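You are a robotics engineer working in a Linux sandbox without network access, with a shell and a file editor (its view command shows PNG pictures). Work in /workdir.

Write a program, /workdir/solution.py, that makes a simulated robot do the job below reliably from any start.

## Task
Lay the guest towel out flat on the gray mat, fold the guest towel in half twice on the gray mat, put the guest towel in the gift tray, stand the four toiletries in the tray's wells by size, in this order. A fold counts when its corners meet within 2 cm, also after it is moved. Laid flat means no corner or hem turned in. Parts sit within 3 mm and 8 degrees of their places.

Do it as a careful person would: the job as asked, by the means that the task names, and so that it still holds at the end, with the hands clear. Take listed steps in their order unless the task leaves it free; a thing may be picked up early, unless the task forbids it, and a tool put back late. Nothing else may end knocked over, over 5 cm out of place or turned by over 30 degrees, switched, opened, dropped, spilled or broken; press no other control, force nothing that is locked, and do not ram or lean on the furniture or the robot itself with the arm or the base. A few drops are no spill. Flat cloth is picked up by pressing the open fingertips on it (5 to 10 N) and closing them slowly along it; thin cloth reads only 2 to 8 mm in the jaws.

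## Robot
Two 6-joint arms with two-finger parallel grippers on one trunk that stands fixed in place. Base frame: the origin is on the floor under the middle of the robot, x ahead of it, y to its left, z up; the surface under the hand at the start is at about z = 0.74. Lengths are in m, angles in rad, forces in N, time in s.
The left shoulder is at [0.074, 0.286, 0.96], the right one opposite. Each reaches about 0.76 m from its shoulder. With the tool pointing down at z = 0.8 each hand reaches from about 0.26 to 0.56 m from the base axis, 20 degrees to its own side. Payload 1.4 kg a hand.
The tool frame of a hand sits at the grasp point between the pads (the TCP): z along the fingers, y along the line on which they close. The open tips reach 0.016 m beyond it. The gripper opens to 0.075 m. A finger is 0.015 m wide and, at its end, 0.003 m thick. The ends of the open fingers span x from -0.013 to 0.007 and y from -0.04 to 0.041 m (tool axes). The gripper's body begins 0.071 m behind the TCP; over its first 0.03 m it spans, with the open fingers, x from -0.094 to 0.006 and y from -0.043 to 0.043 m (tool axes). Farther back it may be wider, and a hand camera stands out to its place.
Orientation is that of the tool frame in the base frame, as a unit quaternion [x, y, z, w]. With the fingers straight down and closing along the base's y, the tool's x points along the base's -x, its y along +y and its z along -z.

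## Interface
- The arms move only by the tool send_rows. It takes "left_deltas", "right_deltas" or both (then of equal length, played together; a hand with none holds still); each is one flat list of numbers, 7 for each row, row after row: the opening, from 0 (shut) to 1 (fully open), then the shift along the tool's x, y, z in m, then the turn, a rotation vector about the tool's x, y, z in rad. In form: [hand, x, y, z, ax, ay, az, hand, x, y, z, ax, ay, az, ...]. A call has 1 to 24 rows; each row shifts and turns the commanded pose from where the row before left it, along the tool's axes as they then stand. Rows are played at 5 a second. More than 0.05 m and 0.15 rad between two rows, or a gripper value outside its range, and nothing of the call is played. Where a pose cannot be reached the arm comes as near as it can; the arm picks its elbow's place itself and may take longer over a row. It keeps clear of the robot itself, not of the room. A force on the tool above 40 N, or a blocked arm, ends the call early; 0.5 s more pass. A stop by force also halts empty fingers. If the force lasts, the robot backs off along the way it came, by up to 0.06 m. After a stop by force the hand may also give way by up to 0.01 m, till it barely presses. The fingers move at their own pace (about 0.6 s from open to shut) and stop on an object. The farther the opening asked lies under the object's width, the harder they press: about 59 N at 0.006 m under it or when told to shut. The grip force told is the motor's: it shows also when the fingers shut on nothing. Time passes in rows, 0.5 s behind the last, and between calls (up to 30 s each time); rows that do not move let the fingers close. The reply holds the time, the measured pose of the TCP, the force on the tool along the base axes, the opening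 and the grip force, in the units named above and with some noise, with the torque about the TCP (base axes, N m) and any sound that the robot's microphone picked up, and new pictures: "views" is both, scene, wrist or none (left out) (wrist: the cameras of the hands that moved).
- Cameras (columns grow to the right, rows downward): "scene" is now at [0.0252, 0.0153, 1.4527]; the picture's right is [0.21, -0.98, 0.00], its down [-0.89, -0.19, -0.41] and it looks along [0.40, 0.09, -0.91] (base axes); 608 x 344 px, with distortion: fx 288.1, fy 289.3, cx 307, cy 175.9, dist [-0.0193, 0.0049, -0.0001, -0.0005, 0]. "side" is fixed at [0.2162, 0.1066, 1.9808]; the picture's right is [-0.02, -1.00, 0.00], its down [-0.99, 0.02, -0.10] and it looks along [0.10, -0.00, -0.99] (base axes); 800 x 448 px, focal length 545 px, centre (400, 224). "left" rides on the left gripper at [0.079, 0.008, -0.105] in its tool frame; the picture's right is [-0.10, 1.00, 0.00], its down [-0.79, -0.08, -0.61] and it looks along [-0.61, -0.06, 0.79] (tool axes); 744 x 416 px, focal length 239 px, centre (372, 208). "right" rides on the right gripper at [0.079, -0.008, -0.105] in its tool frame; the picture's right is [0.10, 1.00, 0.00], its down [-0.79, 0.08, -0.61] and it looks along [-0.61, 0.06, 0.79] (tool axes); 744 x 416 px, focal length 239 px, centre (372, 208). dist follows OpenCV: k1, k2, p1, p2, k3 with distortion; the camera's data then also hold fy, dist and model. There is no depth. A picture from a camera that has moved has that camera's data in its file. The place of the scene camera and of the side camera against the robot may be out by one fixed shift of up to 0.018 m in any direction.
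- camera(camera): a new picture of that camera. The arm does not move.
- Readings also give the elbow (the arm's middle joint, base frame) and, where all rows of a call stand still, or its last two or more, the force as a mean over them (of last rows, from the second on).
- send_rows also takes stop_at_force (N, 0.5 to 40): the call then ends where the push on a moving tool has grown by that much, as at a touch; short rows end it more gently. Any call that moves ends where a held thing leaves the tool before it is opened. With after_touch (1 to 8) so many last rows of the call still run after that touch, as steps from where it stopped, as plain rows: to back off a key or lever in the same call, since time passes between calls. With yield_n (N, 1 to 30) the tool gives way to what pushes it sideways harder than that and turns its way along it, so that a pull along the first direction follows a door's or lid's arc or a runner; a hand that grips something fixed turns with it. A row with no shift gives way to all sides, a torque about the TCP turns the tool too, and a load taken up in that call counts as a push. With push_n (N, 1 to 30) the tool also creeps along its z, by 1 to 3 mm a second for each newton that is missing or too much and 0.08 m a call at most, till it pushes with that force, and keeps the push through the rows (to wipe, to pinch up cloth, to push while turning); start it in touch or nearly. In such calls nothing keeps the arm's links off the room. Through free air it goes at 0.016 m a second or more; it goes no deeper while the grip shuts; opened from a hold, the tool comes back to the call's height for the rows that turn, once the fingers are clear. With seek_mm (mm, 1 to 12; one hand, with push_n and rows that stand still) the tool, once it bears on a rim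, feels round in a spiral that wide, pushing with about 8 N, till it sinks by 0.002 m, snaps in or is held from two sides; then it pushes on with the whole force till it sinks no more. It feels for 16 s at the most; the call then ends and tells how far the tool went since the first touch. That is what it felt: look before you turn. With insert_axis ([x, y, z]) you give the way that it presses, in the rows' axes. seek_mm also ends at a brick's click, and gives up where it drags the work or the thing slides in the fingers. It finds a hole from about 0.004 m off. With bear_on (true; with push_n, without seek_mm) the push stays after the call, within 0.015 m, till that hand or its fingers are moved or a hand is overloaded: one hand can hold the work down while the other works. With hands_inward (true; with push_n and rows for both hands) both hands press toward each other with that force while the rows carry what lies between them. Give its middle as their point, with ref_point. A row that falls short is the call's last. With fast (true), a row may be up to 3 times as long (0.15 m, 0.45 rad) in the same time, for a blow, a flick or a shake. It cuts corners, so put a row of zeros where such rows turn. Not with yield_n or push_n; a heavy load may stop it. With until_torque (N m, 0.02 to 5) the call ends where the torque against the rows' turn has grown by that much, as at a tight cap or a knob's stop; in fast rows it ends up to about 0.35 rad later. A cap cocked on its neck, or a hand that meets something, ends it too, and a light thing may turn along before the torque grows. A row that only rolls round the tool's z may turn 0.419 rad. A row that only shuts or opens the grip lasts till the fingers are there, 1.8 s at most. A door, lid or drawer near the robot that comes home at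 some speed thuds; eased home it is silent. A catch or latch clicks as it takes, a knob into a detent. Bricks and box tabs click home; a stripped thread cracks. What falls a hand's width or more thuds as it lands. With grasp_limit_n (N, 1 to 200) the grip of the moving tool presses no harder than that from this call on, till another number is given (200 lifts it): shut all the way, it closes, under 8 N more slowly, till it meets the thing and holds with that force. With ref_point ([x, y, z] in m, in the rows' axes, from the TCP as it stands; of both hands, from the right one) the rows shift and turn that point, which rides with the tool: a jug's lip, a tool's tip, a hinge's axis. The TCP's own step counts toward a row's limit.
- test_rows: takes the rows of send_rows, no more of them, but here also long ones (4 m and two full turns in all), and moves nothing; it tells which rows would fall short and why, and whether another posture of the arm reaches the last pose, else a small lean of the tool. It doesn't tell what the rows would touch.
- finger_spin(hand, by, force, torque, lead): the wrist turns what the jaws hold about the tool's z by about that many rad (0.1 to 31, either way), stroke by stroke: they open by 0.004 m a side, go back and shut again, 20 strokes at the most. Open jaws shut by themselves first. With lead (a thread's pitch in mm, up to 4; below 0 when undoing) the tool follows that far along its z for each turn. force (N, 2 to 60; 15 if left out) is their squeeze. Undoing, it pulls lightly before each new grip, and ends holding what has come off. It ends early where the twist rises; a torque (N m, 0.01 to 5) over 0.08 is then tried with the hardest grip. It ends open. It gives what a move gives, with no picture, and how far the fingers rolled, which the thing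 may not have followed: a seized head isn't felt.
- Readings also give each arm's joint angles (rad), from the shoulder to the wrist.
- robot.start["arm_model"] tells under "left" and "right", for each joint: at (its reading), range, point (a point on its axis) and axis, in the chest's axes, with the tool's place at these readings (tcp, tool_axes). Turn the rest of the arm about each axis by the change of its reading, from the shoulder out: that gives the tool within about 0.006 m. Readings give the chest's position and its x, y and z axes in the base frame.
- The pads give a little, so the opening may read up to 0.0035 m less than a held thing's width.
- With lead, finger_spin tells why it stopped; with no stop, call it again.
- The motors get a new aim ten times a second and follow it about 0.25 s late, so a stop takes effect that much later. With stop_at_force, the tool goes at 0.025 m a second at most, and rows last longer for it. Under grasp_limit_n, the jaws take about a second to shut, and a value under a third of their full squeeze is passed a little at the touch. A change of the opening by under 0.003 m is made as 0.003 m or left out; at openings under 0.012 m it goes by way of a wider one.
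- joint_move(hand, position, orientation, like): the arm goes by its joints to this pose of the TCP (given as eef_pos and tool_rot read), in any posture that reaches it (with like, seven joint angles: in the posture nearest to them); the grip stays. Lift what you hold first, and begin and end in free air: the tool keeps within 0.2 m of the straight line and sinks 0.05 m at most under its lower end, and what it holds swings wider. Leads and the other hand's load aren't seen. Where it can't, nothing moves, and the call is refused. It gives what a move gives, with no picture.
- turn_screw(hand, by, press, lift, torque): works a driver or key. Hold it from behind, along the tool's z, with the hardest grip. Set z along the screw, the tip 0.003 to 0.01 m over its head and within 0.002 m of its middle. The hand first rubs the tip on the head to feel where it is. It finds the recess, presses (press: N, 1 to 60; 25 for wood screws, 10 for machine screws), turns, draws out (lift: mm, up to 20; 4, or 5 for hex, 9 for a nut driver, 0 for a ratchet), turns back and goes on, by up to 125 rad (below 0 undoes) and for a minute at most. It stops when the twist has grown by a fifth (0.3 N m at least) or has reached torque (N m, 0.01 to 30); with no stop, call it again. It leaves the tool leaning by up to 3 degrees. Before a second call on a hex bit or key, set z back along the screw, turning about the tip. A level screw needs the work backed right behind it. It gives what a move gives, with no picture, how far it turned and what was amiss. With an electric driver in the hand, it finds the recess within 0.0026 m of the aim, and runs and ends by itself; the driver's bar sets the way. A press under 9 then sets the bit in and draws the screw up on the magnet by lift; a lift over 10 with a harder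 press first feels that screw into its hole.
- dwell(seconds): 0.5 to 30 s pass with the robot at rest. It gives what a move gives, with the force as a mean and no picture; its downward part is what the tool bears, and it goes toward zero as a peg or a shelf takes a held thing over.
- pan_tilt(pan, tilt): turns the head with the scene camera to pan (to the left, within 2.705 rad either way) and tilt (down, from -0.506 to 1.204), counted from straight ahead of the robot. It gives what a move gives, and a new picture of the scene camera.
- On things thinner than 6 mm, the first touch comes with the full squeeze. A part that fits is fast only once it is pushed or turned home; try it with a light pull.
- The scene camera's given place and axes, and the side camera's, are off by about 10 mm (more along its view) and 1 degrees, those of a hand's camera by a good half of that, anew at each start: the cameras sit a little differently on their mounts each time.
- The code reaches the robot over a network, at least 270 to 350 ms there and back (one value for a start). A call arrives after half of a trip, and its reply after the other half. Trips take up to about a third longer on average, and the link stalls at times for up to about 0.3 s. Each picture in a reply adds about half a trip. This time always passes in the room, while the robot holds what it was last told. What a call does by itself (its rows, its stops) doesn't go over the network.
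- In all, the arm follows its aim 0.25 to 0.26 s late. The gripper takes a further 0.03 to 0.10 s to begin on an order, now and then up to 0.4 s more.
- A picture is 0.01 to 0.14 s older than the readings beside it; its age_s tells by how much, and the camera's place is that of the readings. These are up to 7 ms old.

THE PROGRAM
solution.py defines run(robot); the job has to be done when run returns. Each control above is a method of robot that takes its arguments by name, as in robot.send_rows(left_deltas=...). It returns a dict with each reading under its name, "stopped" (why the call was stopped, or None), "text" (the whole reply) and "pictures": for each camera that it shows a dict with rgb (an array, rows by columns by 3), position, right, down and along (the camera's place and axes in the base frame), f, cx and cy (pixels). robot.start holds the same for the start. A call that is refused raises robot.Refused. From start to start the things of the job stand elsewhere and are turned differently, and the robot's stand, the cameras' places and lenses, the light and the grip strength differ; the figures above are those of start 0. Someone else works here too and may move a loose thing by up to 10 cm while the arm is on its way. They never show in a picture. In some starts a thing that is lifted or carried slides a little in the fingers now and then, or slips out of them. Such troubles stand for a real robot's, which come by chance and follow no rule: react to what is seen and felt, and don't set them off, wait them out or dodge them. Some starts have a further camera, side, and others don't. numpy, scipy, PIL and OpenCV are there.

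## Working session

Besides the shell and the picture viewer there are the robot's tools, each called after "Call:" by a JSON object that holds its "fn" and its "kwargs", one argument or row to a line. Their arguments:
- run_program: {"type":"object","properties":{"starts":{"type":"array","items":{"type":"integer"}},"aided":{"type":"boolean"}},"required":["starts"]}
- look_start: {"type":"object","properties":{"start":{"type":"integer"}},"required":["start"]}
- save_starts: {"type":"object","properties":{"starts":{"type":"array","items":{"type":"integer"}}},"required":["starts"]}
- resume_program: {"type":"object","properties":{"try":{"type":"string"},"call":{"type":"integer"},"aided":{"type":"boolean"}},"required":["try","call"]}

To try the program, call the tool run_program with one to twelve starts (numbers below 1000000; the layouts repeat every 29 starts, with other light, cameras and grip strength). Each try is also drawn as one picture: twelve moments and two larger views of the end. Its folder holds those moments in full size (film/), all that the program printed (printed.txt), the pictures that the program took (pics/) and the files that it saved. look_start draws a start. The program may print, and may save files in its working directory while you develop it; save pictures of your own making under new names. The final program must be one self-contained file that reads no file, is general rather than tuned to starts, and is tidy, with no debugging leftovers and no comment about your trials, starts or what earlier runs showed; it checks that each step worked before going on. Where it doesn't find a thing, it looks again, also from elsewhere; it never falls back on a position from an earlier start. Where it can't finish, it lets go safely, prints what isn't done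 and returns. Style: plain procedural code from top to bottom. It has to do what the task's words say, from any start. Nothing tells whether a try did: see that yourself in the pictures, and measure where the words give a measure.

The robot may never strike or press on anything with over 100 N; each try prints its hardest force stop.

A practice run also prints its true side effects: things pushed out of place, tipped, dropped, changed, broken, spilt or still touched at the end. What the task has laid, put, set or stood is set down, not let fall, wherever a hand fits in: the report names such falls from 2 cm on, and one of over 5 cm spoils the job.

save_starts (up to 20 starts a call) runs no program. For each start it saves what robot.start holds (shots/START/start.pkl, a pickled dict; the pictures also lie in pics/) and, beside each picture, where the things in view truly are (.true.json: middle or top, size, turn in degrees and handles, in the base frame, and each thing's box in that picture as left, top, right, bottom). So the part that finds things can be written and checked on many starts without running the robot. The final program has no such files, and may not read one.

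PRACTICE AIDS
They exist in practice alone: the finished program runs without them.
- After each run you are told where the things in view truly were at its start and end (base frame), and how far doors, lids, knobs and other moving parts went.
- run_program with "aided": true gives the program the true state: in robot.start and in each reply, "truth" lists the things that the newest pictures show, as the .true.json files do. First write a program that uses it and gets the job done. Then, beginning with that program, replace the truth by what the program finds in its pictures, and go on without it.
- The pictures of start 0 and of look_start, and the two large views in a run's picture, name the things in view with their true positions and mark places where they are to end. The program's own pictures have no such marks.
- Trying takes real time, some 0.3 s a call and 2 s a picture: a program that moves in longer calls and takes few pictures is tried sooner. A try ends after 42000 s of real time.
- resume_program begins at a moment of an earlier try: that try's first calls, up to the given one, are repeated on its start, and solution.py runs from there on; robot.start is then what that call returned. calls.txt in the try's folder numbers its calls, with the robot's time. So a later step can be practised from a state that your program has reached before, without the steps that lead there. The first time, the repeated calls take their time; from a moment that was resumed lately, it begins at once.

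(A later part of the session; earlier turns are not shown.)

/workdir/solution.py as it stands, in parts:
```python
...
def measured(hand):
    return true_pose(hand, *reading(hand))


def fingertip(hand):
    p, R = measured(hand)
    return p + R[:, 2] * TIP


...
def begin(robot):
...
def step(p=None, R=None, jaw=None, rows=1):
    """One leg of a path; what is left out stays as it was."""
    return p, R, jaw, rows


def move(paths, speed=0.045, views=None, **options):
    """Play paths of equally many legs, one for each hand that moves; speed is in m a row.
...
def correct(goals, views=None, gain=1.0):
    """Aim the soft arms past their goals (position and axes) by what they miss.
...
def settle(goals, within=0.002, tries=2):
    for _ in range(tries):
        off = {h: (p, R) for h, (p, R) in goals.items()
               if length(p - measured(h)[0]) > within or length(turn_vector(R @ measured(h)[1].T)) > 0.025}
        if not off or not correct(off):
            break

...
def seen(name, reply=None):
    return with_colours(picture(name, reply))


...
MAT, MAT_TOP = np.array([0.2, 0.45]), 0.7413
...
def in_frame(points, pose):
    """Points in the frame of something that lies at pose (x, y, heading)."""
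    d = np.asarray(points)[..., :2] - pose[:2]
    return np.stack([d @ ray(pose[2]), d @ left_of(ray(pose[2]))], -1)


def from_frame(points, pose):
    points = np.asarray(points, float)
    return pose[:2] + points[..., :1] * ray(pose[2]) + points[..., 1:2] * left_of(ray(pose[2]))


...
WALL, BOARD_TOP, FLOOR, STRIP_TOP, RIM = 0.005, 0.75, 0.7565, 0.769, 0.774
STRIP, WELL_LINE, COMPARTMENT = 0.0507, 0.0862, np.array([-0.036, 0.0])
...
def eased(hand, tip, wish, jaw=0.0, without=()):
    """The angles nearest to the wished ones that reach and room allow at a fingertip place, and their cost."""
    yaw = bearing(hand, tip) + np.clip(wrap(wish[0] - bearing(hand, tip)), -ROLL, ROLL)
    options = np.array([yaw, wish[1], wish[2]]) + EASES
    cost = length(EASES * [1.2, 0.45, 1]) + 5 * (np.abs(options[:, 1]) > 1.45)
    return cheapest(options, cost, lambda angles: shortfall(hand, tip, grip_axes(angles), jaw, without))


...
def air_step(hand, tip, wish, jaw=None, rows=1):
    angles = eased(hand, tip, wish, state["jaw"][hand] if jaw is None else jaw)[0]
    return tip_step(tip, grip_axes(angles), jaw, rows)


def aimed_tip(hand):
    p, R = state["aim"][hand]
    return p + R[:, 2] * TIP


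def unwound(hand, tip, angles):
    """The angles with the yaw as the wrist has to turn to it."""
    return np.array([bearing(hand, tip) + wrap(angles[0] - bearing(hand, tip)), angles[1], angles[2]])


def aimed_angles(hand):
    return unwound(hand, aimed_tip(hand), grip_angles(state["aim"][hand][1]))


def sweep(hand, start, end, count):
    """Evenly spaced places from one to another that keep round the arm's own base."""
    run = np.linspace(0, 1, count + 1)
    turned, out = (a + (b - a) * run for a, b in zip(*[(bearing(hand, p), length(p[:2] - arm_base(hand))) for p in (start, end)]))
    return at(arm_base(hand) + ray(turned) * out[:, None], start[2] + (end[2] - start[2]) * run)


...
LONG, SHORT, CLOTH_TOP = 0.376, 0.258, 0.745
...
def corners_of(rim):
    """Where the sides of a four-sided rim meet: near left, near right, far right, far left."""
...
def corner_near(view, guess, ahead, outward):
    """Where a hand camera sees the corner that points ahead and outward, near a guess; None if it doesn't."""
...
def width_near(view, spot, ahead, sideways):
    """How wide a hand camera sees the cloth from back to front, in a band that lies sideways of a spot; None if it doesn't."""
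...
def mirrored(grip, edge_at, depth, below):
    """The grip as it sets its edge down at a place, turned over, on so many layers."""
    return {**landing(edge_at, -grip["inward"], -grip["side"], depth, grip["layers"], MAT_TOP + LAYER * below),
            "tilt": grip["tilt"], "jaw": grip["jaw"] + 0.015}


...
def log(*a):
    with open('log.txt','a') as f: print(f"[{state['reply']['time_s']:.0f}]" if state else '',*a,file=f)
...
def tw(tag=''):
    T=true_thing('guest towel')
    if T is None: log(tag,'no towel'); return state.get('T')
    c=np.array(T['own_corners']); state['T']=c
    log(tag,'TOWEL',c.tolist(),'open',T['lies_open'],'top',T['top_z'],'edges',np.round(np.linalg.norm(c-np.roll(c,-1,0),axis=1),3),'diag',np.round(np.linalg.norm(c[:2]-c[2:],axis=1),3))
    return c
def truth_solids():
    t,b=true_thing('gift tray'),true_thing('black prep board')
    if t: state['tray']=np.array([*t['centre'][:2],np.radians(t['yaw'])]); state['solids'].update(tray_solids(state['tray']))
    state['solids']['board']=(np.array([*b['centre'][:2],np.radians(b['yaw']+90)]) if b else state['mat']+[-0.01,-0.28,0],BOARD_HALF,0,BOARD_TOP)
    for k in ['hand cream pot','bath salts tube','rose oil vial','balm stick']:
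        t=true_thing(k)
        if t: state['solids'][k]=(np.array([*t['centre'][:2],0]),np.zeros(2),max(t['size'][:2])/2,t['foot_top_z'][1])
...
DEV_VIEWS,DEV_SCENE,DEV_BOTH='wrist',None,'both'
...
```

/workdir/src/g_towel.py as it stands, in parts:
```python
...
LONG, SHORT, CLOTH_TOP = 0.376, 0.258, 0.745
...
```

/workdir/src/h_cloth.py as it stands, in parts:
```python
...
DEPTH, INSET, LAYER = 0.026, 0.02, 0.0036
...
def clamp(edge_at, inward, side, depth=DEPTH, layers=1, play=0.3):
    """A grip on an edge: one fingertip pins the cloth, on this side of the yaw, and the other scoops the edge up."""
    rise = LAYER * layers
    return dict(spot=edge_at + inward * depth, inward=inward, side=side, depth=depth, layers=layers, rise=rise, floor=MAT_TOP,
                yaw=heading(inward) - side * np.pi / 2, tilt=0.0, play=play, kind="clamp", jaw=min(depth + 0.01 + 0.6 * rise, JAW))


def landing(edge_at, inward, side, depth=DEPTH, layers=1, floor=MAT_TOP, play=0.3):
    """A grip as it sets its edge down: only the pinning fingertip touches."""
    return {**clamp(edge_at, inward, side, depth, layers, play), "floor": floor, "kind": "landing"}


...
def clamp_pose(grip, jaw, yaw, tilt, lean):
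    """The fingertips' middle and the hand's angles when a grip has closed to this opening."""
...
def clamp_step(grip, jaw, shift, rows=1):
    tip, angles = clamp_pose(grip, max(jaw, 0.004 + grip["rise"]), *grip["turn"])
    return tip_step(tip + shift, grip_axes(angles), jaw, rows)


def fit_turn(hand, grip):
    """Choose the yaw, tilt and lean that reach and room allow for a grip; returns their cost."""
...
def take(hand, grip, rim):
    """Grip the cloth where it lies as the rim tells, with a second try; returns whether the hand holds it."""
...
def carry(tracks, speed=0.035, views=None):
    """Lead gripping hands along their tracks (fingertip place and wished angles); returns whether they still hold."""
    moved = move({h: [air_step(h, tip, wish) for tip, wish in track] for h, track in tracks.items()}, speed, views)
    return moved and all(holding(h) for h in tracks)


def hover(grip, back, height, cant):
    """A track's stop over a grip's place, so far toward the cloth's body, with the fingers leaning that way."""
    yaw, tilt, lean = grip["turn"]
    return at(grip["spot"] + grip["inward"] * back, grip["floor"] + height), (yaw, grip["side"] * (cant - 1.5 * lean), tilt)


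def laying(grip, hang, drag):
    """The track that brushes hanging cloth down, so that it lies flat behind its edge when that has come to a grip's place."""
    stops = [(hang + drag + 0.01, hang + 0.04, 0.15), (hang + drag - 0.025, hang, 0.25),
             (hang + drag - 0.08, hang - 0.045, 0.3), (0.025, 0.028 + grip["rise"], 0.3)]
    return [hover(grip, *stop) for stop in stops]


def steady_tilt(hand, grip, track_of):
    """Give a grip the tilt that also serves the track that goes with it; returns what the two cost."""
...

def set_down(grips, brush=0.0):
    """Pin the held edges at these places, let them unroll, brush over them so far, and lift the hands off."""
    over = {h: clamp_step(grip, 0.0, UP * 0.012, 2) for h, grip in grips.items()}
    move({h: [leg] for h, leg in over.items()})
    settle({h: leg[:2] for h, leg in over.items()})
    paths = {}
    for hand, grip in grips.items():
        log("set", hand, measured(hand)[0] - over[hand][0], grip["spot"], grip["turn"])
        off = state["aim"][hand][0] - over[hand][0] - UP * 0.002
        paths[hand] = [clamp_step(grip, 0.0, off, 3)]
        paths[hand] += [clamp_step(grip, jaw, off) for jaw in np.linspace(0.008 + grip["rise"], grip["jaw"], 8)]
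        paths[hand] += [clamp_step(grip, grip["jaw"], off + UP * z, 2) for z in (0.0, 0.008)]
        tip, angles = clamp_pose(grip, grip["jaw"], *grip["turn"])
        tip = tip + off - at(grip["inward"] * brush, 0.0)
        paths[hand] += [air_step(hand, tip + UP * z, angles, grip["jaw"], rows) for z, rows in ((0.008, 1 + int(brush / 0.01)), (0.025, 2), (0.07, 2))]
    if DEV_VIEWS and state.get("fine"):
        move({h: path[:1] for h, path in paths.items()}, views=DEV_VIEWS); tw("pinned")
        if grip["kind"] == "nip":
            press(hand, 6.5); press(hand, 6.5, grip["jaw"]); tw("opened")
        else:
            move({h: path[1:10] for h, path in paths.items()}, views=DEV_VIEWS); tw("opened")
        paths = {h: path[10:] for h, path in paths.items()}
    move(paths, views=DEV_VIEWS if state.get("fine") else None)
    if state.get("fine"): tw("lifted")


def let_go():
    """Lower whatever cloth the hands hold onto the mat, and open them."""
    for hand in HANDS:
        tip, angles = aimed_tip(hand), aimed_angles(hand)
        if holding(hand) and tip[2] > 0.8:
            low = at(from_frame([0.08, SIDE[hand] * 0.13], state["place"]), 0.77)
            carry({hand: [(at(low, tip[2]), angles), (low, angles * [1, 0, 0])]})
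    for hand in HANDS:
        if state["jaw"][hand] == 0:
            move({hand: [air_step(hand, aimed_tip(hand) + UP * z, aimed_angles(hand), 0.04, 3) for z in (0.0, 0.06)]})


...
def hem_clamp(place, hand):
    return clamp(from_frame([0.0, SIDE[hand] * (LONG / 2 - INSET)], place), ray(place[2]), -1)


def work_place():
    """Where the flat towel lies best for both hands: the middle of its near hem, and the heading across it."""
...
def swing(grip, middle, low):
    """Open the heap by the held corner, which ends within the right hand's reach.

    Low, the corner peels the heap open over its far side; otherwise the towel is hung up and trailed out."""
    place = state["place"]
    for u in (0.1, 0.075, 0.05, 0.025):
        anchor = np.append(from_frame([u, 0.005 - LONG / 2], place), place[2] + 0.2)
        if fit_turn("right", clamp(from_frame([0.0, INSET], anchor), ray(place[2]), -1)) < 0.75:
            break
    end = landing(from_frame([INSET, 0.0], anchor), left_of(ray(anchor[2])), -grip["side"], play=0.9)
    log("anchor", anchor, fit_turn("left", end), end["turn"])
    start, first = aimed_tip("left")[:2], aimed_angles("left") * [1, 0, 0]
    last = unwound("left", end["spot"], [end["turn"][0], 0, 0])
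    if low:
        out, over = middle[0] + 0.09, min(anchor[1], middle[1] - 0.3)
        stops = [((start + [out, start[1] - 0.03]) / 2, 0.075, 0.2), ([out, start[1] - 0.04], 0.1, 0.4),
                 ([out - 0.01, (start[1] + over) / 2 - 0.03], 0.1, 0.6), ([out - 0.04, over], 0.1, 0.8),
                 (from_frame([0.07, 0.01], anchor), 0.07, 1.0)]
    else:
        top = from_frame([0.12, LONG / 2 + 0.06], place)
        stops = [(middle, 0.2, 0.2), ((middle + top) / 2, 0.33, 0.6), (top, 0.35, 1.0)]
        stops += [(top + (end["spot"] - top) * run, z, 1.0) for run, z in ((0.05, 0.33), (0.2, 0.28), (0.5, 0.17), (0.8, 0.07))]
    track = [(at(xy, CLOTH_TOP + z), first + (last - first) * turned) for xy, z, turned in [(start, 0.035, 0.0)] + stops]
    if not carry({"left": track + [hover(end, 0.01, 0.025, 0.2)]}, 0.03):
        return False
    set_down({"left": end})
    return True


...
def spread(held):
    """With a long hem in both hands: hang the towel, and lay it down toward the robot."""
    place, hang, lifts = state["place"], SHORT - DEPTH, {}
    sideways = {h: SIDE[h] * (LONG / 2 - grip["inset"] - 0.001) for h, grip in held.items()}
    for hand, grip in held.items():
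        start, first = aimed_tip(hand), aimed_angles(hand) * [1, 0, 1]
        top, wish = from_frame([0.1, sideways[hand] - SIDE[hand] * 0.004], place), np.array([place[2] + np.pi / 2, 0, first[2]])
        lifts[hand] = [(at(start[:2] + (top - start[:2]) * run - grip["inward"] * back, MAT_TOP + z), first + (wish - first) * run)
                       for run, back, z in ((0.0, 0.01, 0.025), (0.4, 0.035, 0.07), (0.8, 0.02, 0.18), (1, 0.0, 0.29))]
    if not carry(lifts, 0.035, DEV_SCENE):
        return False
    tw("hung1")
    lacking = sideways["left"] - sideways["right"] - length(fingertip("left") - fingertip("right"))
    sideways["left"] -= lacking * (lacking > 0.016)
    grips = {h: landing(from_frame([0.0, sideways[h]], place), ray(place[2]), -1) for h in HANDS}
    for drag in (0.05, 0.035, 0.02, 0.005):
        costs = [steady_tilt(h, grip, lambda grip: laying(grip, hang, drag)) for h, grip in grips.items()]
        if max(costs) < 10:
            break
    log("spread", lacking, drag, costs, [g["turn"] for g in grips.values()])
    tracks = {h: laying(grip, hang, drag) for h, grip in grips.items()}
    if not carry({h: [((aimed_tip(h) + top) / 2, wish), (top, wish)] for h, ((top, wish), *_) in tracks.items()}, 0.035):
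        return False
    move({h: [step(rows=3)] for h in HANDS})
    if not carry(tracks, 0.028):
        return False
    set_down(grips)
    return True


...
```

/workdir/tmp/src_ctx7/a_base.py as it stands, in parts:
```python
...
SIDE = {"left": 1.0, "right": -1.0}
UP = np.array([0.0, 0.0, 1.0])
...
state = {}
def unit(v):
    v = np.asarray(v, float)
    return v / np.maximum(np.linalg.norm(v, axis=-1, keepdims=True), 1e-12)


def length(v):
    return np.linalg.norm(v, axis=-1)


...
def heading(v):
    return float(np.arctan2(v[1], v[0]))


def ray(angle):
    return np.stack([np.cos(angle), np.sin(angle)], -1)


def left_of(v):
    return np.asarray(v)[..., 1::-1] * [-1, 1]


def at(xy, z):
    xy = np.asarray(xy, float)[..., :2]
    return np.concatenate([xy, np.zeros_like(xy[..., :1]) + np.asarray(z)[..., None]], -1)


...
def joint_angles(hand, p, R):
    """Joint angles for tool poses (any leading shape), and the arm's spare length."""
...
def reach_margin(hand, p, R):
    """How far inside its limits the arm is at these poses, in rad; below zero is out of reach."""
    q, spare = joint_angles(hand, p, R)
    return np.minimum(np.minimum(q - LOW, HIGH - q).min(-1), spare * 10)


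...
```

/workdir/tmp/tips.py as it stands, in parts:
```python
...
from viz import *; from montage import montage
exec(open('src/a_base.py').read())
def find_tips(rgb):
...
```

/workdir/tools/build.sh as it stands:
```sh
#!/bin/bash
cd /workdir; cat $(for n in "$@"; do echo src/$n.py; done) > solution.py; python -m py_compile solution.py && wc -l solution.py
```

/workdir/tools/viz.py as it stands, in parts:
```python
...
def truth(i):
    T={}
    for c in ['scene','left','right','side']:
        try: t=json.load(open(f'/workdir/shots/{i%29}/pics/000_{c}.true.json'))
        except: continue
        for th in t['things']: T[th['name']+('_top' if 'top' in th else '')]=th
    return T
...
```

```bash
cd /workdir; mkdir -p tmp/src_ctx9; cp src/*.py tmp/src_ctx9/; python - <<'E'
import re
p='src/a_base.py'; s=open(p).read()
s=s.replace('''    q, spare = joint_angles(hand, p, R)
    return np.minimum''','''    q, spare = joint_angles(hand, p - state["error"][hand][7:10], R)
    return np.minimum''')
open(p,'w').write(s)
p='src/h_cloth.py'; s=open(p).read()
a=s.index('def set_down('); b=s.index('def let_go(')
s=s[:a]+'''def poise(grips, height=0.012):
    """Bring the held edges to rest so high over their places, in the posture in which they are set down."""
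    over = {h: clamp_step(grip, 0.0, UP * height, 2) for h, grip in grips.items()}
    move({h: [leg] for h, leg in over.items()})
    settle({h: leg[:2] for h, leg in over.items()})


def set_down(grips, height=0.012, brush=0.0):
    """From their poise: pin the held edges, let them unroll, brush over them so far, and lift the hands off."""
    paths = {}
    for hand, grip in grips.items():
        (aim_p, aim_R), (p, R, _, _) = state["aim"][hand], clamp_step(grip, 0.0, UP * height)
        log("set", hand, measured(hand)[0] - p, grip["spot"], grip["turn"])
        off, twist = aim_p - p - UP * 0.002, aim_R @ R.T
        legs = [clamp_step(grip, 0.0, off, 4)]
        legs += [clamp_step(grip, jaw, off) for jaw in np.linspace(0.008 + grip["rise"], grip["jaw"], 8)]
        legs += [clamp_step(grip, grip["jaw"], off + UP * z, 2) for z in (0.0, 0.015)]
        tip, angles = clamp_pose(grip, grip["jaw"], *grip["turn"])
        tip = tip + off - at(grip["inward"] * brush, 0.0)
        paths[hand] = [step(p, twist @ R, jaw, rows) for p, R, jaw, rows in legs]
        paths[hand] += [air_step(hand, tip + UP * z, angles, grip["jaw"], rows) for z, rows in ((0.015, 1 + int(brush / 0.01)), (0.03, 2), (0.07, 2))]
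    if DEV_VIEWS and state.get("fine"):
        move({h: path[:1] for h, path in paths.items()}, views=DEV_VIEWS); tw("pinned"); log("pin", *[fingertip(h) - at(grips[h]["spot"], MAT_TOP) for h in grips])
        move({h: path[1:10] for h, path in paths.items()}, views=DEV_VIEWS); tw("opened")
        paths = {h: path[10:] for h, path in paths.items()}
    move(paths, views=DEV_VIEWS if state.get("fine") else None)
    if state.get("fine"): tw("lifted")


'''+s[b:]
s=s.replace('''    set_down({"left": end})
    return True''','''    poise({"left": end})
    set_down({"left": end})
    return True''').replace('''    set_down(grips)
    return True''','''    poise(grips)
    set_down(grips)
    return True''')
open(p,'w').write(s)
E
cat > src/i_fold.py <<'E'


# ---------------------------------------------------------------- folding

POISE, GLIDE = 0.028, 0.011


def turned_over(grip, corner, outward, inset, flap):
    """The grip as it lays its edge, turned over, on a corner that lies below; so much cloth unrolls from the fingers."""
    end = landing(corner - outward * inset, -grip["inward"], -grip["side"], flap, grip["layers"], MAT_TOP + grip["rise"])
    return {**end, "tilt": grip["tilt"], "jaw": grip["jaw"] + 0.015, "corner": corner, "outward": outward}


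def follow_corners(ends, limit):
    """Shift the edges' places with the corners below them, as the hand cameras have just seen these."""
    for hand, end in ends.items():
        corner = corner_near(seen(hand), end["corner"], -end["inward"], end["outward"])
        log("far", hand, end["corner"], corner, width_near(seen(hand), fingertip(hand)[:2] - end["inward"] * 0.01, -end["inward"], -end["outward"]), (fingertip(hand)[:2] - (end["corner"] if corner is None else corner)) @ end["inward"], fingertip(hand)[2] - MAT_TOP)
        if corner is not None and length(corner - end["corner"]) < limit:
            end.update(spot=end["spot"] + corner - end["corner"], corner=corner)
    tw("hover")


def lay_on(ends, stops, brush):
    """Line the held edges up with the corners below while the layers still slide on each other, then set them straight down."""
    follow_corners(ends, 0.05)
    for hand, end in ends.items():
        fit_turn(hand, end)
    for stop in stops:
        if not carry({h: [hover(end, *stop)] * 3 for h, end in ends.items()}, 0.015, "wrist"):
            return False
        follow_corners(ends, 0.018)
    move({h: [clamp_step(end, 0.0, UP * POISE, 3)] for h, end in ends.items()})
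    for k in range(4):
        goals = {h: clamp_step(end, 0.0, UP * POISE)[:2] for h, end in ends.items()}
        off = {h: goal for h, goal in goals.items() if not k or length(goal[0] - measured(h)[0]) > 0.003}
        if not off or not correct(off, "wrist"):
            break
        follow_corners({h: ends[h] for h in off}, 0.018)
    set_down(ends, POISE, brush)
    return True


def first_fold(rim):
    """Lift the near hem, which draws the far one within reach, and lay it on that.

    The upper layer is laid a little to the left: it will be the inner one of the second fold, and has less far to go."""
    near_left, near_right, far_right, far_left = corners_of(rim)
    along = unit(near_left - near_right)
    ahead, grips, ends = -left_of(along), {}, {}

    def track_of(grip):
        return [hover(grip, *stop) for stop in ((0.0, 0.03, 0.3), (-0.02, 0.15, 0.2), (0.0, 0.11, 0.0), (0.04, 0.075, -0.3))]
    for hand, corner in (("right", near_right), ("left", near_left)):
        grips[hand] = clamp(corner - SIDE[hand] * along * INSET, ahead, -1, play=0.15)
        steady_tilt(hand, grips[hand], track_of)
    if not all(take(h, grip, rim) for h, grip in grips.items()):
        return False
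    if not carry({h: track_of(grip) + track_of(grip)[-1:] for h, grip in grips.items()}, 0.025, "wrist"):
        return False
    for hand, grip in grips.items():
        outward = SIDE[hand] * along
        ends[hand] = turned_over(grip, grip["spot"] + ahead * 0.135 + outward * INSET, outward, INSET - 0.003 - SIDE[hand] * V["glide"], 0.034)
    return lay_on(ends, ((0.038, 0.042, 0.3), (0.01, 0.058, 0.1)), 0.035)


def second_fold(rim):
    """Lay the strip's right end on its left one."""
    near_left, near_right, far_right, far_left = corners_of(rim)
    along = unit(far_left - far_right)
    grip = clamp(far_right + unit(near_right - far_right) * V["from2"], along, 1, V["depth2"], 2, play=0.15)
    span = length(far_left - far_right) - grip["depth"]

    def track_of(grip):
        return [hover(grip, *stop) for stop in ((0.012, 0.035, 0.5), (0.06, 0.045, 0.4), (0.45 * span, 0.06, 0.0), (span - 0.095, 0.06, -0.35))]
    log("fold2", steady_tilt("left", grip, track_of))
    if not take("left", grip, rim) or not carry({"left": track_of(grip) + track_of(grip)[-1:]}, 0.025, "wrist"):
        return False
    end = turned_over(grip, far_left, -left_of(along), V["from2"] - 0.003, grip["depth"] + 0.015)
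    return lay_on({"left": end}, ((0.008, 0.06, 0.1),), 0.05)


def into_tray(grip, middle):
    """The grip as it sets the folded towel down in the middle of the tray's compartment, and what that costs."""
    from_middle = in_frame(grip["spot"] - grip["inward"] * grip["depth"], np.append(middle, heading(grip["inward"])))
    options = []
    for lie in state["tray"][2] + np.array([0.5, -0.5]) * np.pi:
        edge_at = from_frame(from_middle, np.append(from_frame(COMPARTMENT, state["tray"]), lie))
        end = landing(edge_at, ray(lie), grip["side"], grip["depth"], grip["layers"], FLOOR, 0.1)
        options.append((steady_tilt("left", end, lambda end: laying(end, HANG, V["drag"])), end))
    log("into", [(round(c, 2), l["turn"], l["spot"]) for c, l in options])
    return min(options, key=lambda option: option[0])[::-1]


HANG = LONG / 2 - 0.06


def carry_to_tray(rim):
    """Hang the folded towel up by its last fold, which leaves its corners as they are, and lay it into the tray."""
    corners = near_left, near_right, far_right, far_left = corners_of(rim)
    grip = clamp((far_right + near_right) / 2, unit(far_left + near_left - far_right - near_right), 1, V["depth3"], 4, play=0.15)
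    end, cost = into_tray(grip, corners.mean(0))
    if not take("left", grip, rim):
        return False
    tw("nipped")
    high = max(solid[3] for solid in state["solids"].values()) + HANG + 0.04
    lift = [hover(grip, *stop) for stop in ((0.005, 0.04, 0.6), (0.04, 0.1, 0.4), (0.09, 0.16, 0.2), (0.11, high - MAT_TOP, 0.0))]
    if not carry({"left": lift}, 0.03, DEV_BOTH):
        return False
    tw("lifted4")
    track = laying(end, HANG, V["drag"])
    (top, wish), first = track[0], aimed_angles("left")
    places = sweep("left", aimed_tip("left"), at(top, high), 4)
    if not carry({"left": [(place, first + (unwound("left", top, wish) - first) * k / 4) for k, place in enumerate(places)]}, 0.04):
        return False
    if not carry({"left": track[:1] * 4}, 0.03, DEV_BOTH):
        return False
    tw("over4")
    if not carry({"left": track}, 0.022):
        return False
    poise({"left": end})
    set_down({"left": end})
    return True
E
grep -n "TOILETRIES =" -A6 src/j_things.py; grep -n "def note_thing" -A10 src/*.py; sed -n '/^def tray_near/,/^def /p' src/k_wells.py | head -30
cat > tmp/carrycost.py <<'E'
import sys,pickle,numpy as np,importlib.util,os
sys.path.insert(0,'/workdir/tools'); import viz
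os.makedirs('/workdir/tmp/fake_start0',exist_ok=True); os.chdir('/workdir/tmp/fake_start0')
sp=importlib.util.spec_from_file_location('sol','/workdir/solution.py');m=importlib.util.module_from_spec(sp);sp.loader.exec_module(m)
np.set_printoptions(precision=2,suppress=True)
m.V=dict(drag=0.01)
for n in range(29):
    T=viz.truth(n); st=pickle.load(open(f'/workdir/shots/{n}/start.pkl','rb'))
    class R: start=st; known=T
    m.begin(R); m.state['mat']=np.array([*T['gray mat_top']['top'][:2],0]); m.truth_solids(); place=m.state['place']=m.work_place()
    mid=m.from_frame([0.09,0.094],place); along=m.left_of(m.ray(place[2]))
    grip=m.clamp(mid-along*0.094,along,1,0.055,4,play=0.15); c0=m.fit_turn('left',grip)
    end,cost=m.into_tray(grip,mid)
    cr=m.fit_turn('right',dict(grip))
    print(n,'place',place,'pick',round(c0,1),'R',round(cr,1),'tray',m.state['tray'],'cost',round(cost,2),end['turn'],end['spot'],'track',[m.eased('left',t,w,0.008)[0] for t,w in m.laying(end,m.HANG,0.01)[::3]])
E
tools/build.sh a_base b_move c_see d_survey e_tray f_hand g_towel h_cloth i_fold j_things k_wells l_main dev x10; python tmp/carrycost.py
```

```text
7:TOILETRIES = {"pot": (0.0253, 0.035, 0.0255, 0.035, 0.046, 0.022, 0.001),
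8-              "tube": (0.0185, 0.049, 0.0175, 0.0515, 0.058, 0.028, 0.0),
9-              "vial": (0.0142, 0.043, 0.0108, 0.0525, 0.07, 0.04, 0.002),
10-              "balm": (0.0108, 0.044, 0.011, 0.045, 0.065, 0.03, 0.001)}
11-
12-
13-def own_colour(view, name):
src/j_things.py:126:def note_thing(name, foot, axes):
src/j_things.py-127-    """Keep a toiletry's pose, and the room that it takes."""
src/j_things.py-128-    radius, height = TOILETRIES[name][::4]
src/j_things.py-129-    axis = axes[:, 2]
src/j_things.py-130-    middle, flat = foot + axis * height / 2, length(axis[:2])
src/j_things.py-131-    state["things"][name] = foot, axes
src/j_things.py-132-    state["solids"][name] = (np.append(middle[:2], heading(axis)), np.array([height / 2 * flat, 0.0]), radius,
src/j_things.py-133-                             middle[2] + height / 2 * abs(axis[2]) + radius * flat)
src/j_things.py-134-
src/j_things.py-135-
src/j_things.py-136-def without_things(view, names):
def tray_near(view):
    """The tray's pose in a picture: near where it was last seen, else anywhere; None if it doesn't show."""
    pose, counts = fit_tray(view, state["tray"], (6, 4, 3, 2))
    return pose if counts[1] > max(0.5 * counts[0], 40) else find_tray(view)


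def grasp_pose(name, foot, axes, spin, lean):
2074 solution.pyTraceback (most recent call last):
  File "/workdir/tmp/carrycost.py", line 10, in <module>
    m.begin(R); m.state['mat']=np.array([*T['gray mat_top']['top'][:2],0]); m.truth_solids(); place=m.state['place']=m.work_place()
                                                                                                                     ~~~~~~~~~~~~^^
  File "/workdir/solution.py", line 1149, in work_place
    far = mirrored(hem_clamp(place, "right"), from_frame([SHORT / 2 + 0.022, INSET + 0.01 - LONG / 2], place), DEPTH, 1)
          ^^^^^^^^
NameError: name 'mirrored' is not defined
```

```bash
cd /workdir; python - <<'E'
p='src/h_cloth.py'; s=open(p).read()
s=s.replace('''far = mirrored(hem_clamp(place, "right"), from_frame([SHORT / 2 + 0.022, INSET + 0.01 - LONG / 2], place), DEPTH, 1)''','''far = turned_over(hem_clamp(place, "right"), from_frame([SHORT / 2 + 0.022, -LONG / 2], place), -left_of(ray(mat[2])), INSET + 0.01, DEPTH)''')
open(p,'w').write(s)
E
tools/build.sh a_base b_move c_see d_survey e_tray f_hand g_towel h_cloth i_fold j_things k_wells l_main dev x10; python tmp/carrycost.py | sed 's/array//g'
```

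```text
2074 solution.py
0 place [0.26 0.25 0.  ] pick 0.0 R 0.8 tray [ 0.4  -0.11 -1.57] cost 0.28 [-1.57  0.15  0.  ] [ 0.36 -0.07] track [([-1.57,  0.55,  0.15]), ([-1.57,  0.3 ,  0.15])]
1 place [0.26 0.37 0.  ] pick 0.0 R 44.2 tray [ 0.4   0.01 -1.57] cost 0.07 [-1.57  0.    0.  ] [0.36 0.05] track [([-1.57,  0.31,  0.  ]), ([-1.57,  0.3 ,  0.  ])]
2 place [0.26 0.33 0.  ] pick 0.0 R 27.0 tray [ 0.45 -0.04 -1.62] cost 0.23 [-1.62  0.1   0.  ] [0.42 0.  ] track [([-1.62,  0.47,  0.18]), ([-1.62,  0.3 ,  0.1 ])]
3 place [0.26 0.33 0.  ] pick 0.0 R 27.0 tray [ 0.45 -0.04 -1.52] cost 0.25 [-1.52  0.1   0.  ] [ 0.41 -0.01] track [([-1.52,  0.55,  0.1 ]), ([-1.52,  0.3 ,  0.1 ])]
4 place [0.26 0.34 0.  ] pick 0.0 R 31.3 tray [ 0.42 -0.01  0.03] cost 0.07 [0.03 0.   0.  ] [ 0.39 -0.05] track [([0.03, 0.07, 0.  ]), ([0.03, 0.14, 0.  ])]
5 place [0.26 0.35 0.  ] pick 0.0 R 35.6 tray [ 0.45 -0.01 -1.57] cost 0.2 [-1.57  0.1   0.  ] [0.41 0.03] track [([-1.57,  0.39,  0.18]), ([-1.57,  0.3 ,  0.1 ])]
6 place [0.28 0.3  0.  ] pick 0.0 R 19.1 tray [ 0.5  -0.06 -1.57] cost 0.39 [-1.57  0.35  0.  ] [ 0.46 -0.02] track [([-1.57,  0.55,  0.43]), ([-1.57,  0.3 ,  0.35])]
7 place [0.26 0.25 0.  ] pick 0.0 R 0.8 tray [ 0.4  -0.11 -1.57] cost 0.28 [-1.57  0.15  0.  ] [ 0.36 -0.07] track [([-1.57,  0.55,  0.15]), ([-1.57,  0.3 ,  0.15])]
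8 place [0.26 0.35 0.  ] pick 0.0 R 35.6 tray [ 0.4  -0.01 -1.57] cost 0.14 [-1.57  0.1   0.  ] [0.36 0.03] track [([-1.57,  0.31,  0.1 ]), ([-1.57,  0.3 ,  0.1 ])]
9 place [0.26 0.25 0.  ] pick 0.0 R 0.8 tray [ 0.4  -0.11 -1.57] cost 0.28 [-1.57  0.15  0.  ] [ 0.36 -0.07] track [([-1.57,  0.55,  0.15]), ([-1.57,  0.3 ,  0.15])]
10 place [0.26 0.42 0.  ] pick 0.0 R 65.7 tray [0.47 0.07 3.11] cost 0.27 [-0.03  0.2   0.  ] [0.5  0.03] track [([-0.03,  0.15,  0.2 ]), ([-0.03,  0.14,  0.2 ])]
11 place [0.28 0.3  0.  ] pick 0.0 R 19.1 tray [ 0.5  -0.06 -1.57] cost 0.39 [-1.57  0.35  0.  ] [ 0.46 -0.02] track [([-1.57,  0.55,  0.43]), ([-1.57,  0.3 ,  0.35])]
12 place [0.26 0.37 0.  ] pick 0.0 R 44.2 tray [ 0.4   0.   -1.45] cost 0.07 [-1.45  0.    0.  ] [0.36 0.03] track [([-1.45,  0.31,  0.  ]), ([-1.45,  0.3 ,  0.  ])]
13 place [0.26 0.31 0.  ] pick 0.0 R 19.4 tray [ 0.4  -0.06 -1.57] cost 0.2 [-1.57  0.1   0.  ] [ 0.36 -0.02] track [([-1.57,  0.39,  0.18]), ([-1.57,  0.3 ,  0.1 ])]
14 place [0.26 0.35 0.  ] pick 0.0 R 35.6 tray [ 0.45 -0.01 -1.57] cost 0.21 [-1.57  0.1   0.  ] [0.41 0.03] track [([-1.57,  0.47,  0.1 ]), ([-1.57,  0.3 ,  0.1 ])]
15 place [0.28 0.41 0.  ] pick 0.0 R 64.8 tray [ 0.5   0.04 -1.57] cost 0.16 [-4.71 -0.15  0.  ] [0.54 0.08] track [([ 1.36,  0.15, -0.15]), ([ 1.49,  0.14, -0.15])]
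16 place [0.26 0.25 0.  ] pick 0.0 R 0.8 tray [ 0.49 -0.1  -3.11] cost 0.73 [0.03 0.7  0.2 ] [ 0.53 -0.14] track [([ 0.03, -0.15,  0.7 ]), ([ 0.03, -0.08,  0.7 ])]
17 place [0.28 0.3  0.  ] pick 0.0 R 19.1 tray [ 0.49 -0.06 -1.57] cost 0.37 [-1.57  0.3   0.  ] [ 0.46 -0.02] track [([-1.57,  0.55,  0.38]), ([-1.57,  0.3 ,  0.3 ])]
18 place [0.28 0.39 0.  ] pick 0.0 R 56.3 tray [ 0.51  0.04 -3.02] cost 0.36 [0.12 0.25 0.2 ] [0.55 0.01] track [([ 0.12, -0.15,  0.25]), ([ 0.12, -0.16,  0.25])]
19 place [0.28 0.31 0.  ] pick 0.0 R 22.4 tray [ 0.49 -0.04 -1.55] cost 0.34 [-1.55  0.25  0.  ] [ 0.45 -0.01] track [([-1.55,  0.55,  0.33]), ([-1.55,  0.3 ,  0.25])]
20 place [0.28 0.3  0.  ] pick 0.0 R 19.1 tray [ 0.5  -0.06 -1.57] cost 0.39 [-1.57  0.35  0.  ] [ 0.46 -0.02] track [([-1.57,  0.55,  0.43]), ([-1.57,  0.3 ,  0.35])]
21 place [0.28 0.41 0.  ] pick 0.0 R 64.8 tray [ 0.52  0.04 -1.8 ] cost 0.2 [1.34 0.   0.2 ] [0.56 0.06] track [([ 1.34, -0.15,  0.  ]), ([ 1.34, -0.08,  0.  ])]
22 place [0.26 0.28 0.  ] pick 0.0 R 12.9 tray [ 0.53 -0.09 -1.57] cost 0.53 [-1.57  0.6   0.  ] [ 0.49 -0.05] track [([-1.57,  0.63,  0.6 ]), ([-1.57,  0.3 ,  0.6 ])]
23 place [0.26 0.31 0.  ] pick 0.0 R 19.4 tray [ 0.4  -0.06 -1.57] cost 0.2 [-1.57  0.1   0.  ] [ 0.36 -0.02] track [([-1.57,  0.39,  0.18]), ([-1.57,  0.3 ,  0.1 ])]
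24 place [0.26 0.42 0.  ] pick 0.0 R 65.7 tray [ 0.45  0.05 -1.57] cost 0.04 [-4.71  0.    0.  ] [0.49 0.09] track [([1.3 , 0.15, 0.  ]), ([1.47, 0.22, 0.  ])]
25 place [0.26 0.42 0.  ] pick 0.0 R 65.7 tray [ 0.45  0.03 -2.71] cost 0.2 [0.44 0.   0.2 ] [0.5  0.01] track [([ 0.44, -0.15,  0.  ]), ([ 0.44, -0.08,  0.  ])]
26 place [0.26 0.32 0.  ] pick 0.0 R 22.7 tray [ 0.45 -0.06 -1.57] cost 0.28 [-1.57  0.15  0.  ] [ 0.41 -0.02] track [([-1.57,  0.55,  0.15]), ([-1.57,  0.3 ,  0.15])]
27 place [0.26 0.35 0.  ] pick 0.0 R 35.6 tray [ 0.45 -0.01 -1.57] cost 0.21 [-1.57  0.1   0.  ] [0.41 0.03] track [([-1.57,  0.47,  0.1 ]), ([-1.57,  0.3 ,  0.1 ])]
28 place [0.26 0.4  0.  ] pick 0.0 R 57.1 tray [0.45 0.03 2.93] cost 0.21 [-0.21  0.2   0.  ] [ 0.48 -0.02] track [([-0.21, -0.01,  0.2 ]), ([-0.21,  0.22,  0.28])]
```

```bash
cd /workdir; sed -n '/^def grasp_pose/,$p' src/k_wells.py
```

```text
def grasp_pose(name, foot, axes, spin, lean):
    """The fingertips' middle and the hand's axes for a grasp across a toiletry's upper part."""
    R = axes @ grip_axes(np.stack(np.broadcast_arrays(spin, 0.0, lean), -1))
    return foot + axes[:, 2] * (TOILETRIES[name][4] - TOILETRIES[name][5] + 0.006) + R[..., 2] * 0.006, R


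def best_spin(hand, name, foot, axes, lean, spare):
    """The turn about a toiletry's axis that leaves arm, hand and camera the most room, and a cost that is above 10 if none does."""
    tips, R = grasp_pose(name, foot, axes, SPINS, lean)
    places = tips - R[..., 2] * TIP
    points = hand_points(hand, min(2 * TOILETRIES[name][0] + spare, JAW))
    margin = np.minimum(*(reach_margin(hand, places + UP * z, R) for z in (-0.005, 0.06)))
    room = clearance(places[:, None] + points @ R.transpose(0, 2, 1), [name]).min(1)
    low = foot + UP * 0.013 + unit(at(R[..., 0], 0.0)) * TOILETRIES[name][0]
    sight = low + np.linspace(0.1, 0.6, 8)[:, None, None] * (places + R @ [0.079, 0.0, -0.105] - low)
    cost = ramp(-margin, -0.4, 0) + 1.5 * ramp(-room, -0.012, 0) + 0.8 * ramp(-clearance(sight, [name]).min(0), -0.01, 0)
    cost += 0.1 * np.abs(joint_angles(hand, places, R)[0][:, 5]) + 10 * (margin < 0.08) + 10 * (room < -0.002)
    return SPINS[cost.argmin()], cost.min() + ramp(length(foot[:2] - arm_base(hand)), 0.4, 0.7)


def plan_move(name):
    """The hand and its lean that serve best to take a toiletry to its well, or to a bare place if it lies, and that place."""
    foot, axes = state["things"][name]
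    lying = axes[2, 2] < 0.5
    plans = []
    for hand in HANDS:
        for lean in (-0.9, -0.8, 0.8, 0.9, 1.0, 1.1) if lying else np.arange(-8, 10) * 0.1:
            cost = best_spin(hand, name, foot, axes, lean, 0.018)[1] + abs(lean - 0.1) + 3 * (lying and lean < 0)
            plans += [(cost + best_spin(hand, name, goal, np.eye(3), lean, 0.012)[1] + 2 * length(goal - foot), hand, lean, goal)
                      for goal in (free_spots(name) if lying else [well(name)])]
    plan = min(plans, key=lambda plan: plan[0])
    log("plan", name, plan)
    return plan[1:]


def free_spots(name):
    """Bare, level places near a toiletry, where it can be stood."""
    spots = plan_grid(0.02, (0.24, -0.25), (0.45, 0.45)).reshape(-1, 2)
    level = box_distance(in_frame(spots, state["mat"]), MAT) < -0.03
    for other, (pose, half, rounding, _) in state["solids"].items():
        beside = box_distance(in_frame(spots, pose), half) - rounding
        level &= np.abs(beside) > 0.03 if other == "board" else (beside > 0.045) | (other == name)
    nearest = np.argsort(length(spots[level] - state["things"][name][0][:2]))
    return [at(spot, ground(spot)) for spot in spots[level][nearest[:40:4]]]


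def close_look(hand, name):
    """Find a toiletry anew in the hand's newest picture; returns whether it is there."""
    view = seen(hand)
    others = {"vial", "balm"} & set(state["things"]) - {name}
    found = find_thing(without_things(view, others), name, state["things"][name][0][:2], 0.13)
    guesses = [pose for pose in (found, state["things"][name]) if pose is not None and shows(view, name, *pose)]
    if not guesses:
        return False
    foot, axes, agrees = max((fit_thing(view, name, *pose, np.array([0.005] * 3 + [0.12 if pose[1][2, 2] < 0.5 else 0.01] * 2))
                              for pose in guesses), key=lambda fit: fit[2])
    if agrees < 0.55:
        leaning = fit_thing(view, name, *guesses[0], np.array([0.007] * 3 + [0.22] * 2))
        foot, axes, agrees = leaning if leaning[2] > agrees + 0.2 else (foot, axes, agrees)
    if axes[2, 2] < 0.5 and name == "balm":
        ends = foot + np.array([np.linspace(0.004, 0.016, 9), np.linspace(0.049, 0.061, 9)])[..., None] * axes[:, 2]
        pinkness = np.median(sample(view["red"] - view["yellow"], project(view, ends)), 1)
        if pinkness[0] > pinkness[1]:
            foot, axes = foot + axes[:, 2] * TOILETRIES[name][4], axes * [-1, 1, -1]
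        log("pink", pinkness, axes[:, 2])
    log("close", name, round(state["score"], 2), len(guesses), round(agrees, 2), off_truth(name, foot, axes))
    if agrees > 0.4:
        note_thing(name, foot, axes)
    return agrees > 0.4


def approach(name):
    """Bring an open hand over a toiletry by sight; returns the hand, where it is to go and the pose for the grasp, or None."""
    plan = None
    for _ in range(6):
        before, height = state["things"][name], 0.012 if plan else 0.045
        hand, lean, goal = plan = plan or plan_move(name)
        tip, R = grasp_pose(name, *before, best_spin(hand, name, *before, lean, 0.018)[0], lean)
        park([other for other in HANDS if other != hand])
        there = travel({hand: (tip + UP * (TOILETRIES[name][5] + height), grip_angles(R))}, JAW, "wrist")
        if not there or not close_look(hand, name):
            return None
        foot, axes = state["things"][name]
        moved = length(foot - before[0]) + 0.03 * length(axes[:, 2] - before[1][:, 2])
        if moved > 0.03 or best_spin(hand, name, foot, axes, lean, 0.018)[1] > 10:
            plan = None
        elif height < 0.02 and moved < 0.014:
            return hand, goal, tip_step(*grasp_pose(name, foot, axes, heading(-(axes.T @ R)[:, 0]), lean))[:2]
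    return None


def pick(hand, name, p, R):
    """Grasp a toiletry at a pose; returns its foot and axes in the tool frame, or None."""
    width, over = 2 * TOILETRIES[name][0], measured(hand)[0][2] - p[2]
    correct({hand: (p + UP * over, R)})
    if not move({hand: [step(jaw=min(width + 0.018, JAW)), step(state["aim"][hand][0] - UP * over, rows=5), step(rows=2)]}):
        return None
    settle({hand: (p, R)}, 0.003, 1)
    move({hand: [step(jaw=0.0), step(rows=2)]}, grasp_limit_n=GRIP_FORCE, views="wrist")
    log("gripped", grip_width(hand), state["reply"][hand + "_finger_force"], measured(hand)[0] - p)
    (p, R), (foot, axes) = measured(hand), state["things"][name]
    pitch = np.arctan2(*(R.T @ axes)[::2, 2])
    return (R.T @ (foot - p) * [1, 0, 1], turn([0, pitch, 0]), 0.0) if abs(grip_width(hand) - width) < 0.007 else None


def in_hand(hand, name, held):
    """The held toiletry's foot and axes in the tool frame and their agreement with the hand's newest picture, or None."""
    view = seen(hand)
    p, R = view["tool"]
    fit = fit_thing(view, name, p + R @ held[0], R @ held[1], np.array([0.003, 0.001, 0.003, 0.01, 0.02]))
    if fit[2] < max(0.8 * held[2], 0.4):
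        slid = max((fit_thing(view, name, p + R @ held[0] - UP * drop, R @ held[1], np.array([0.008, 0.001, 0.008, 0.02, 0.2]))
                    for drop in (0.0, 0.022)), key=lambda fit: fit[2])
        log("slid", fit[2], slid[2])
        fit = slid if slid[2] > fit[2] + 0.12 else fit
    foot, axes, agrees = fit
    log("held", name, R.T @ (foot - p), R.T @ axes[:, 2], round(agrees, 2), off_truth(name, foot, axes))
    state["things"][name] = foot, axes
    return (R.T @ (foot - p), R.T @ axes, agrees) if agrees > 0.35 and grip_width(hand) > TOILETRIES[name][0] else None


def standing_pose(hand, held, foot):
    """The tool's pose, near its present one, that stands what it holds upright with its foot at a place."""
    R = measured(hand)[1]
    R = upright(R @ held[1][:, 2]).T @ R
    return foot - R @ held[0], R


def held_lean(held):
    return np.arctan2(-held[1][0, 2], -held[1][2, 2])


def bring(hand, name, held, goal):
    """Lift a held toiletry and carry it, with room under it to slide a little in the fingers, until it hangs over a place."""
    lean = held_lean(held)
    R = grip_axes([best_spin(hand, name, goal, np.eye(3), lean, 0.012)[0], 0.0, lean])
    tip = goal + UP * 0.055 + R @ (UP * TIP - held[0])
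    ring = held[0] + at(ray(SPINS[::2]) * TOILETRIES[name][0], 0.0) @ held[1].T
    points = np.vstack([ring, ring - held[1][:, 2] * 0.036, hand_points(hand, 2 * TOILETRIES[name][0])])
    start, first, last = aimed_tip(hand) + UP * 0.03, aimed_angles(hand), unwound(hand, tip, grip_angles(R))
    count = 4 + int(max(length(tip - start) / 0.025, length(last - first) / 0.15))
    places, angles = sweep(hand, start, tip, count), np.linspace(first, last, count + 1)
    lifts = np.arange(16) * 0.008
    needed = []
    for place, wish in zip(places, angles):
        p, R = air_step(hand, place, wish)[:2]
        around = p + points @ R.T + np.array([[0, 0, 0], [1, 1, 0], [1, -1, 0], [-1, 1, 0], [-1, -1, 0]])[:, None] * 0.004
        free = clearance(around + lifts[:, None, None, None] * UP, [name]).min((1, 2)) > 0.006
        needed.append(lifts[free.argmax() if free.any() else -1])
    places[:, 2] += ndimage.maximum_filter1d(needed, 5)
    log("bring", places[:, 2].max(), count)
    path = [tip_step(start, state["aim"][hand][1], rows=2)] + [air_step(hand, place, wish) for place, wish in zip(places, angles)]
    return move({hand: path + [air_step(hand, tip, last, rows=2), step(rows=3)]}, 0.04, "wrist")


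def well_in_view(hand, name):
    """Where the hand's newest picture shows the bottom of a toiletry's well, or None."""
    view = without_load(seen(hand))

    def sight(x):
        return nudged(view, np.array([x[4], x[5], 0, 0, 0, -x[3]])), tray_edges(x[:3], view["p"])
    for guess in (lambda: state["tray"], lambda: find_tray(view)):
        pose = guess()
        if pose is not None:
            x, counts = fit_outlines([(sight, range(6))], np.append(pose, [0, 0, 0]), [0.015, 0.015, 0.05, 0.005, 0.012, 0.012], (16, 11, 8, 5, 3, 2))
            log("tray", x - np.append(state["tray"], [0, 0, 0]), counts)
            if counts[0, 1] > max(0.6 * counts[0, 0], 30):
                note_tray(x[:3])
                fitted = sight(x)[0]
                return view["p"] + view["R"] @ fitted["R"].T @ (well(name) - fitted["p"])
    return None


def set_upright(hand, name, held, spot=None):
    """Carry the held toiletry to its well, or to a bare spot, line it up by sight and press it down; returns whether it is down."""
    misses, pushes = 0, 0
    if not bring(hand, name, held, well(name) if spot is None else spot):
        return False
    for _ in range(20):
        held = in_hand(hand, name, held)
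        bottom = held and (well_in_view(hand, name) if spot is None else spot)
        if bottom is None or pushes == len(NUDGES):
            return False
        p, R = measured(hand)
        foot, tilt = p + R @ held[0], np.arccos(min((R @ held[1])[2, 2], 1))
        off = foot - bottom - at(from_frame(NUDGES[pushes], np.array([0, 0, heading(R[:, 0])])), STRIP_TOP - FLOOR + 0.006)
        slack = (0.001 if spot is None else 0.004) + 0.0004 * misses
        log("well", off, round(tilt, 2), truth_in_well(name))
        misses += 1
        if length(off[:2]) > 0.025 or tilt > 0.25:
            bring(hand, name, held, bottom)
        elif length(off[:2]) > slack or abs(off[2]) > slack + 0.003 or tilt > 0.035 + 0.004 * misses:
            correct({hand: standing_pose(hand, held, foot - off)}, "wrist", 1.0 if misses < 4 else 0.6)
        else:
            move({hand: [step(rows=12)]}, push_n=6.0, insert_axis=(-state["aim"][hand][1][2]).tolist(), views=DEV_VIEWS)
            p, R = measured(hand)
            log("sunk", p + R @ held[0] - bottom, state["reply"][hand + "_ft_force"], truth_in_well(name))
            if spot is not None or (p + R @ held[0] - bottom)[2] < 0.005:
                return True
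            p = state["aim"][hand][0]
            move({hand: [step(p + UP * 0.022, rows=2), step(p + UP * 0.012, rows=2), step(rows=3)]}, views="wrist")
            misses, pushes = 0, pushes + 1
    return False


def release(hand, name):
    """Open the hand a little, and draw it up."""
    p, jaw = state["aim"][hand][0], min(2 * TOILETRIES[name][0] + 0.014, JAW)
    path = [step(jaw=jaw, rows=3), step(rows=2), step(p + UP * 0.02, rows=2), step(p + UP * 0.06), step(jaw=JAW, rows=3)]
    move({hand: path}, grasp_limit_n=200, views="wrist")


def in_well(hand, name):
    """Whether the hand's newest picture shows a toiletry upright and down in its well."""
    bottom = well_in_view(hand, name)
    if bottom is None:
        return False
    foot, _, agrees = fit_thing(seen(hand), name, bottom + UP * 0.003, np.eye(3), np.array([0.003, 0.003, 0.006, 0.01, 0.01]))
    log("in well", name, foot - bottom, agrees, truth_in_well(name))
    if agrees < 0.45 or length(foot[:2] - bottom[:2]) > 0.006 or foot[2] - bottom[2] > 0.008:
        return False
    note_thing(name, well(name), np.eye(3))
    return True


def stand_in_well(name):
    """One go at taking a toiletry to its well, or at standing it up if it lies; returns whether it is in its well."""
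    plan = approach(name)
    if plan is None:
        return False
    hand, goal, grasp = plan
    if length(state["things"][name][0][:2] - well(name)[:2]) < 0.02 and in_well(hand, name):
        return True
    spot = goal if state["things"][name][1][2, 2] < 0.5 else None
    held = pick(hand, name, *grasp)
    held = held and in_hand(hand, name, held)
    down = held and set_upright(hand, name, held, spot)
    if not down and grip_width(hand) > TOILETRIES[name][0]:
        held = held and in_hand(hand, name, held)
        if held:
            spot = min(free_spots(name), key=lambda spot: best_spin(hand, name, spot, np.eye(3), held_lean(held), 0.012)[1])
        if not held or not set_upright(hand, name, held, spot):
            move({hand: [step(rows=24)]}, push_n=3.0, insert_axis=(-state["aim"][hand][1][2]).tolist())
    release(hand, name)
    if down and spot is None and in_well(hand, name):
        return True
    close_look(hand, name)
    return False


def stand_toiletries():
    """Stand each toiletry in its well, the widest first; returns the names of those that aren't there in the end."""
    goes, stood = dict.fromkeys(TOILETRIES, 0), set()
    while True:
        stood = take_stock(stood)
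        to_do = [name for name in TOILETRIES if name in state["things"] and name not in stood and goes[name] < 6]
        if not to_do:
            return [name for name in TOILETRIES if name not in stood]
        for name in to_do:
            goes[name] += 1
            if not stand_in_well(name):
                log("AGAIN", name)
                break
            log("DONE", name)
            stood.add(name)
```

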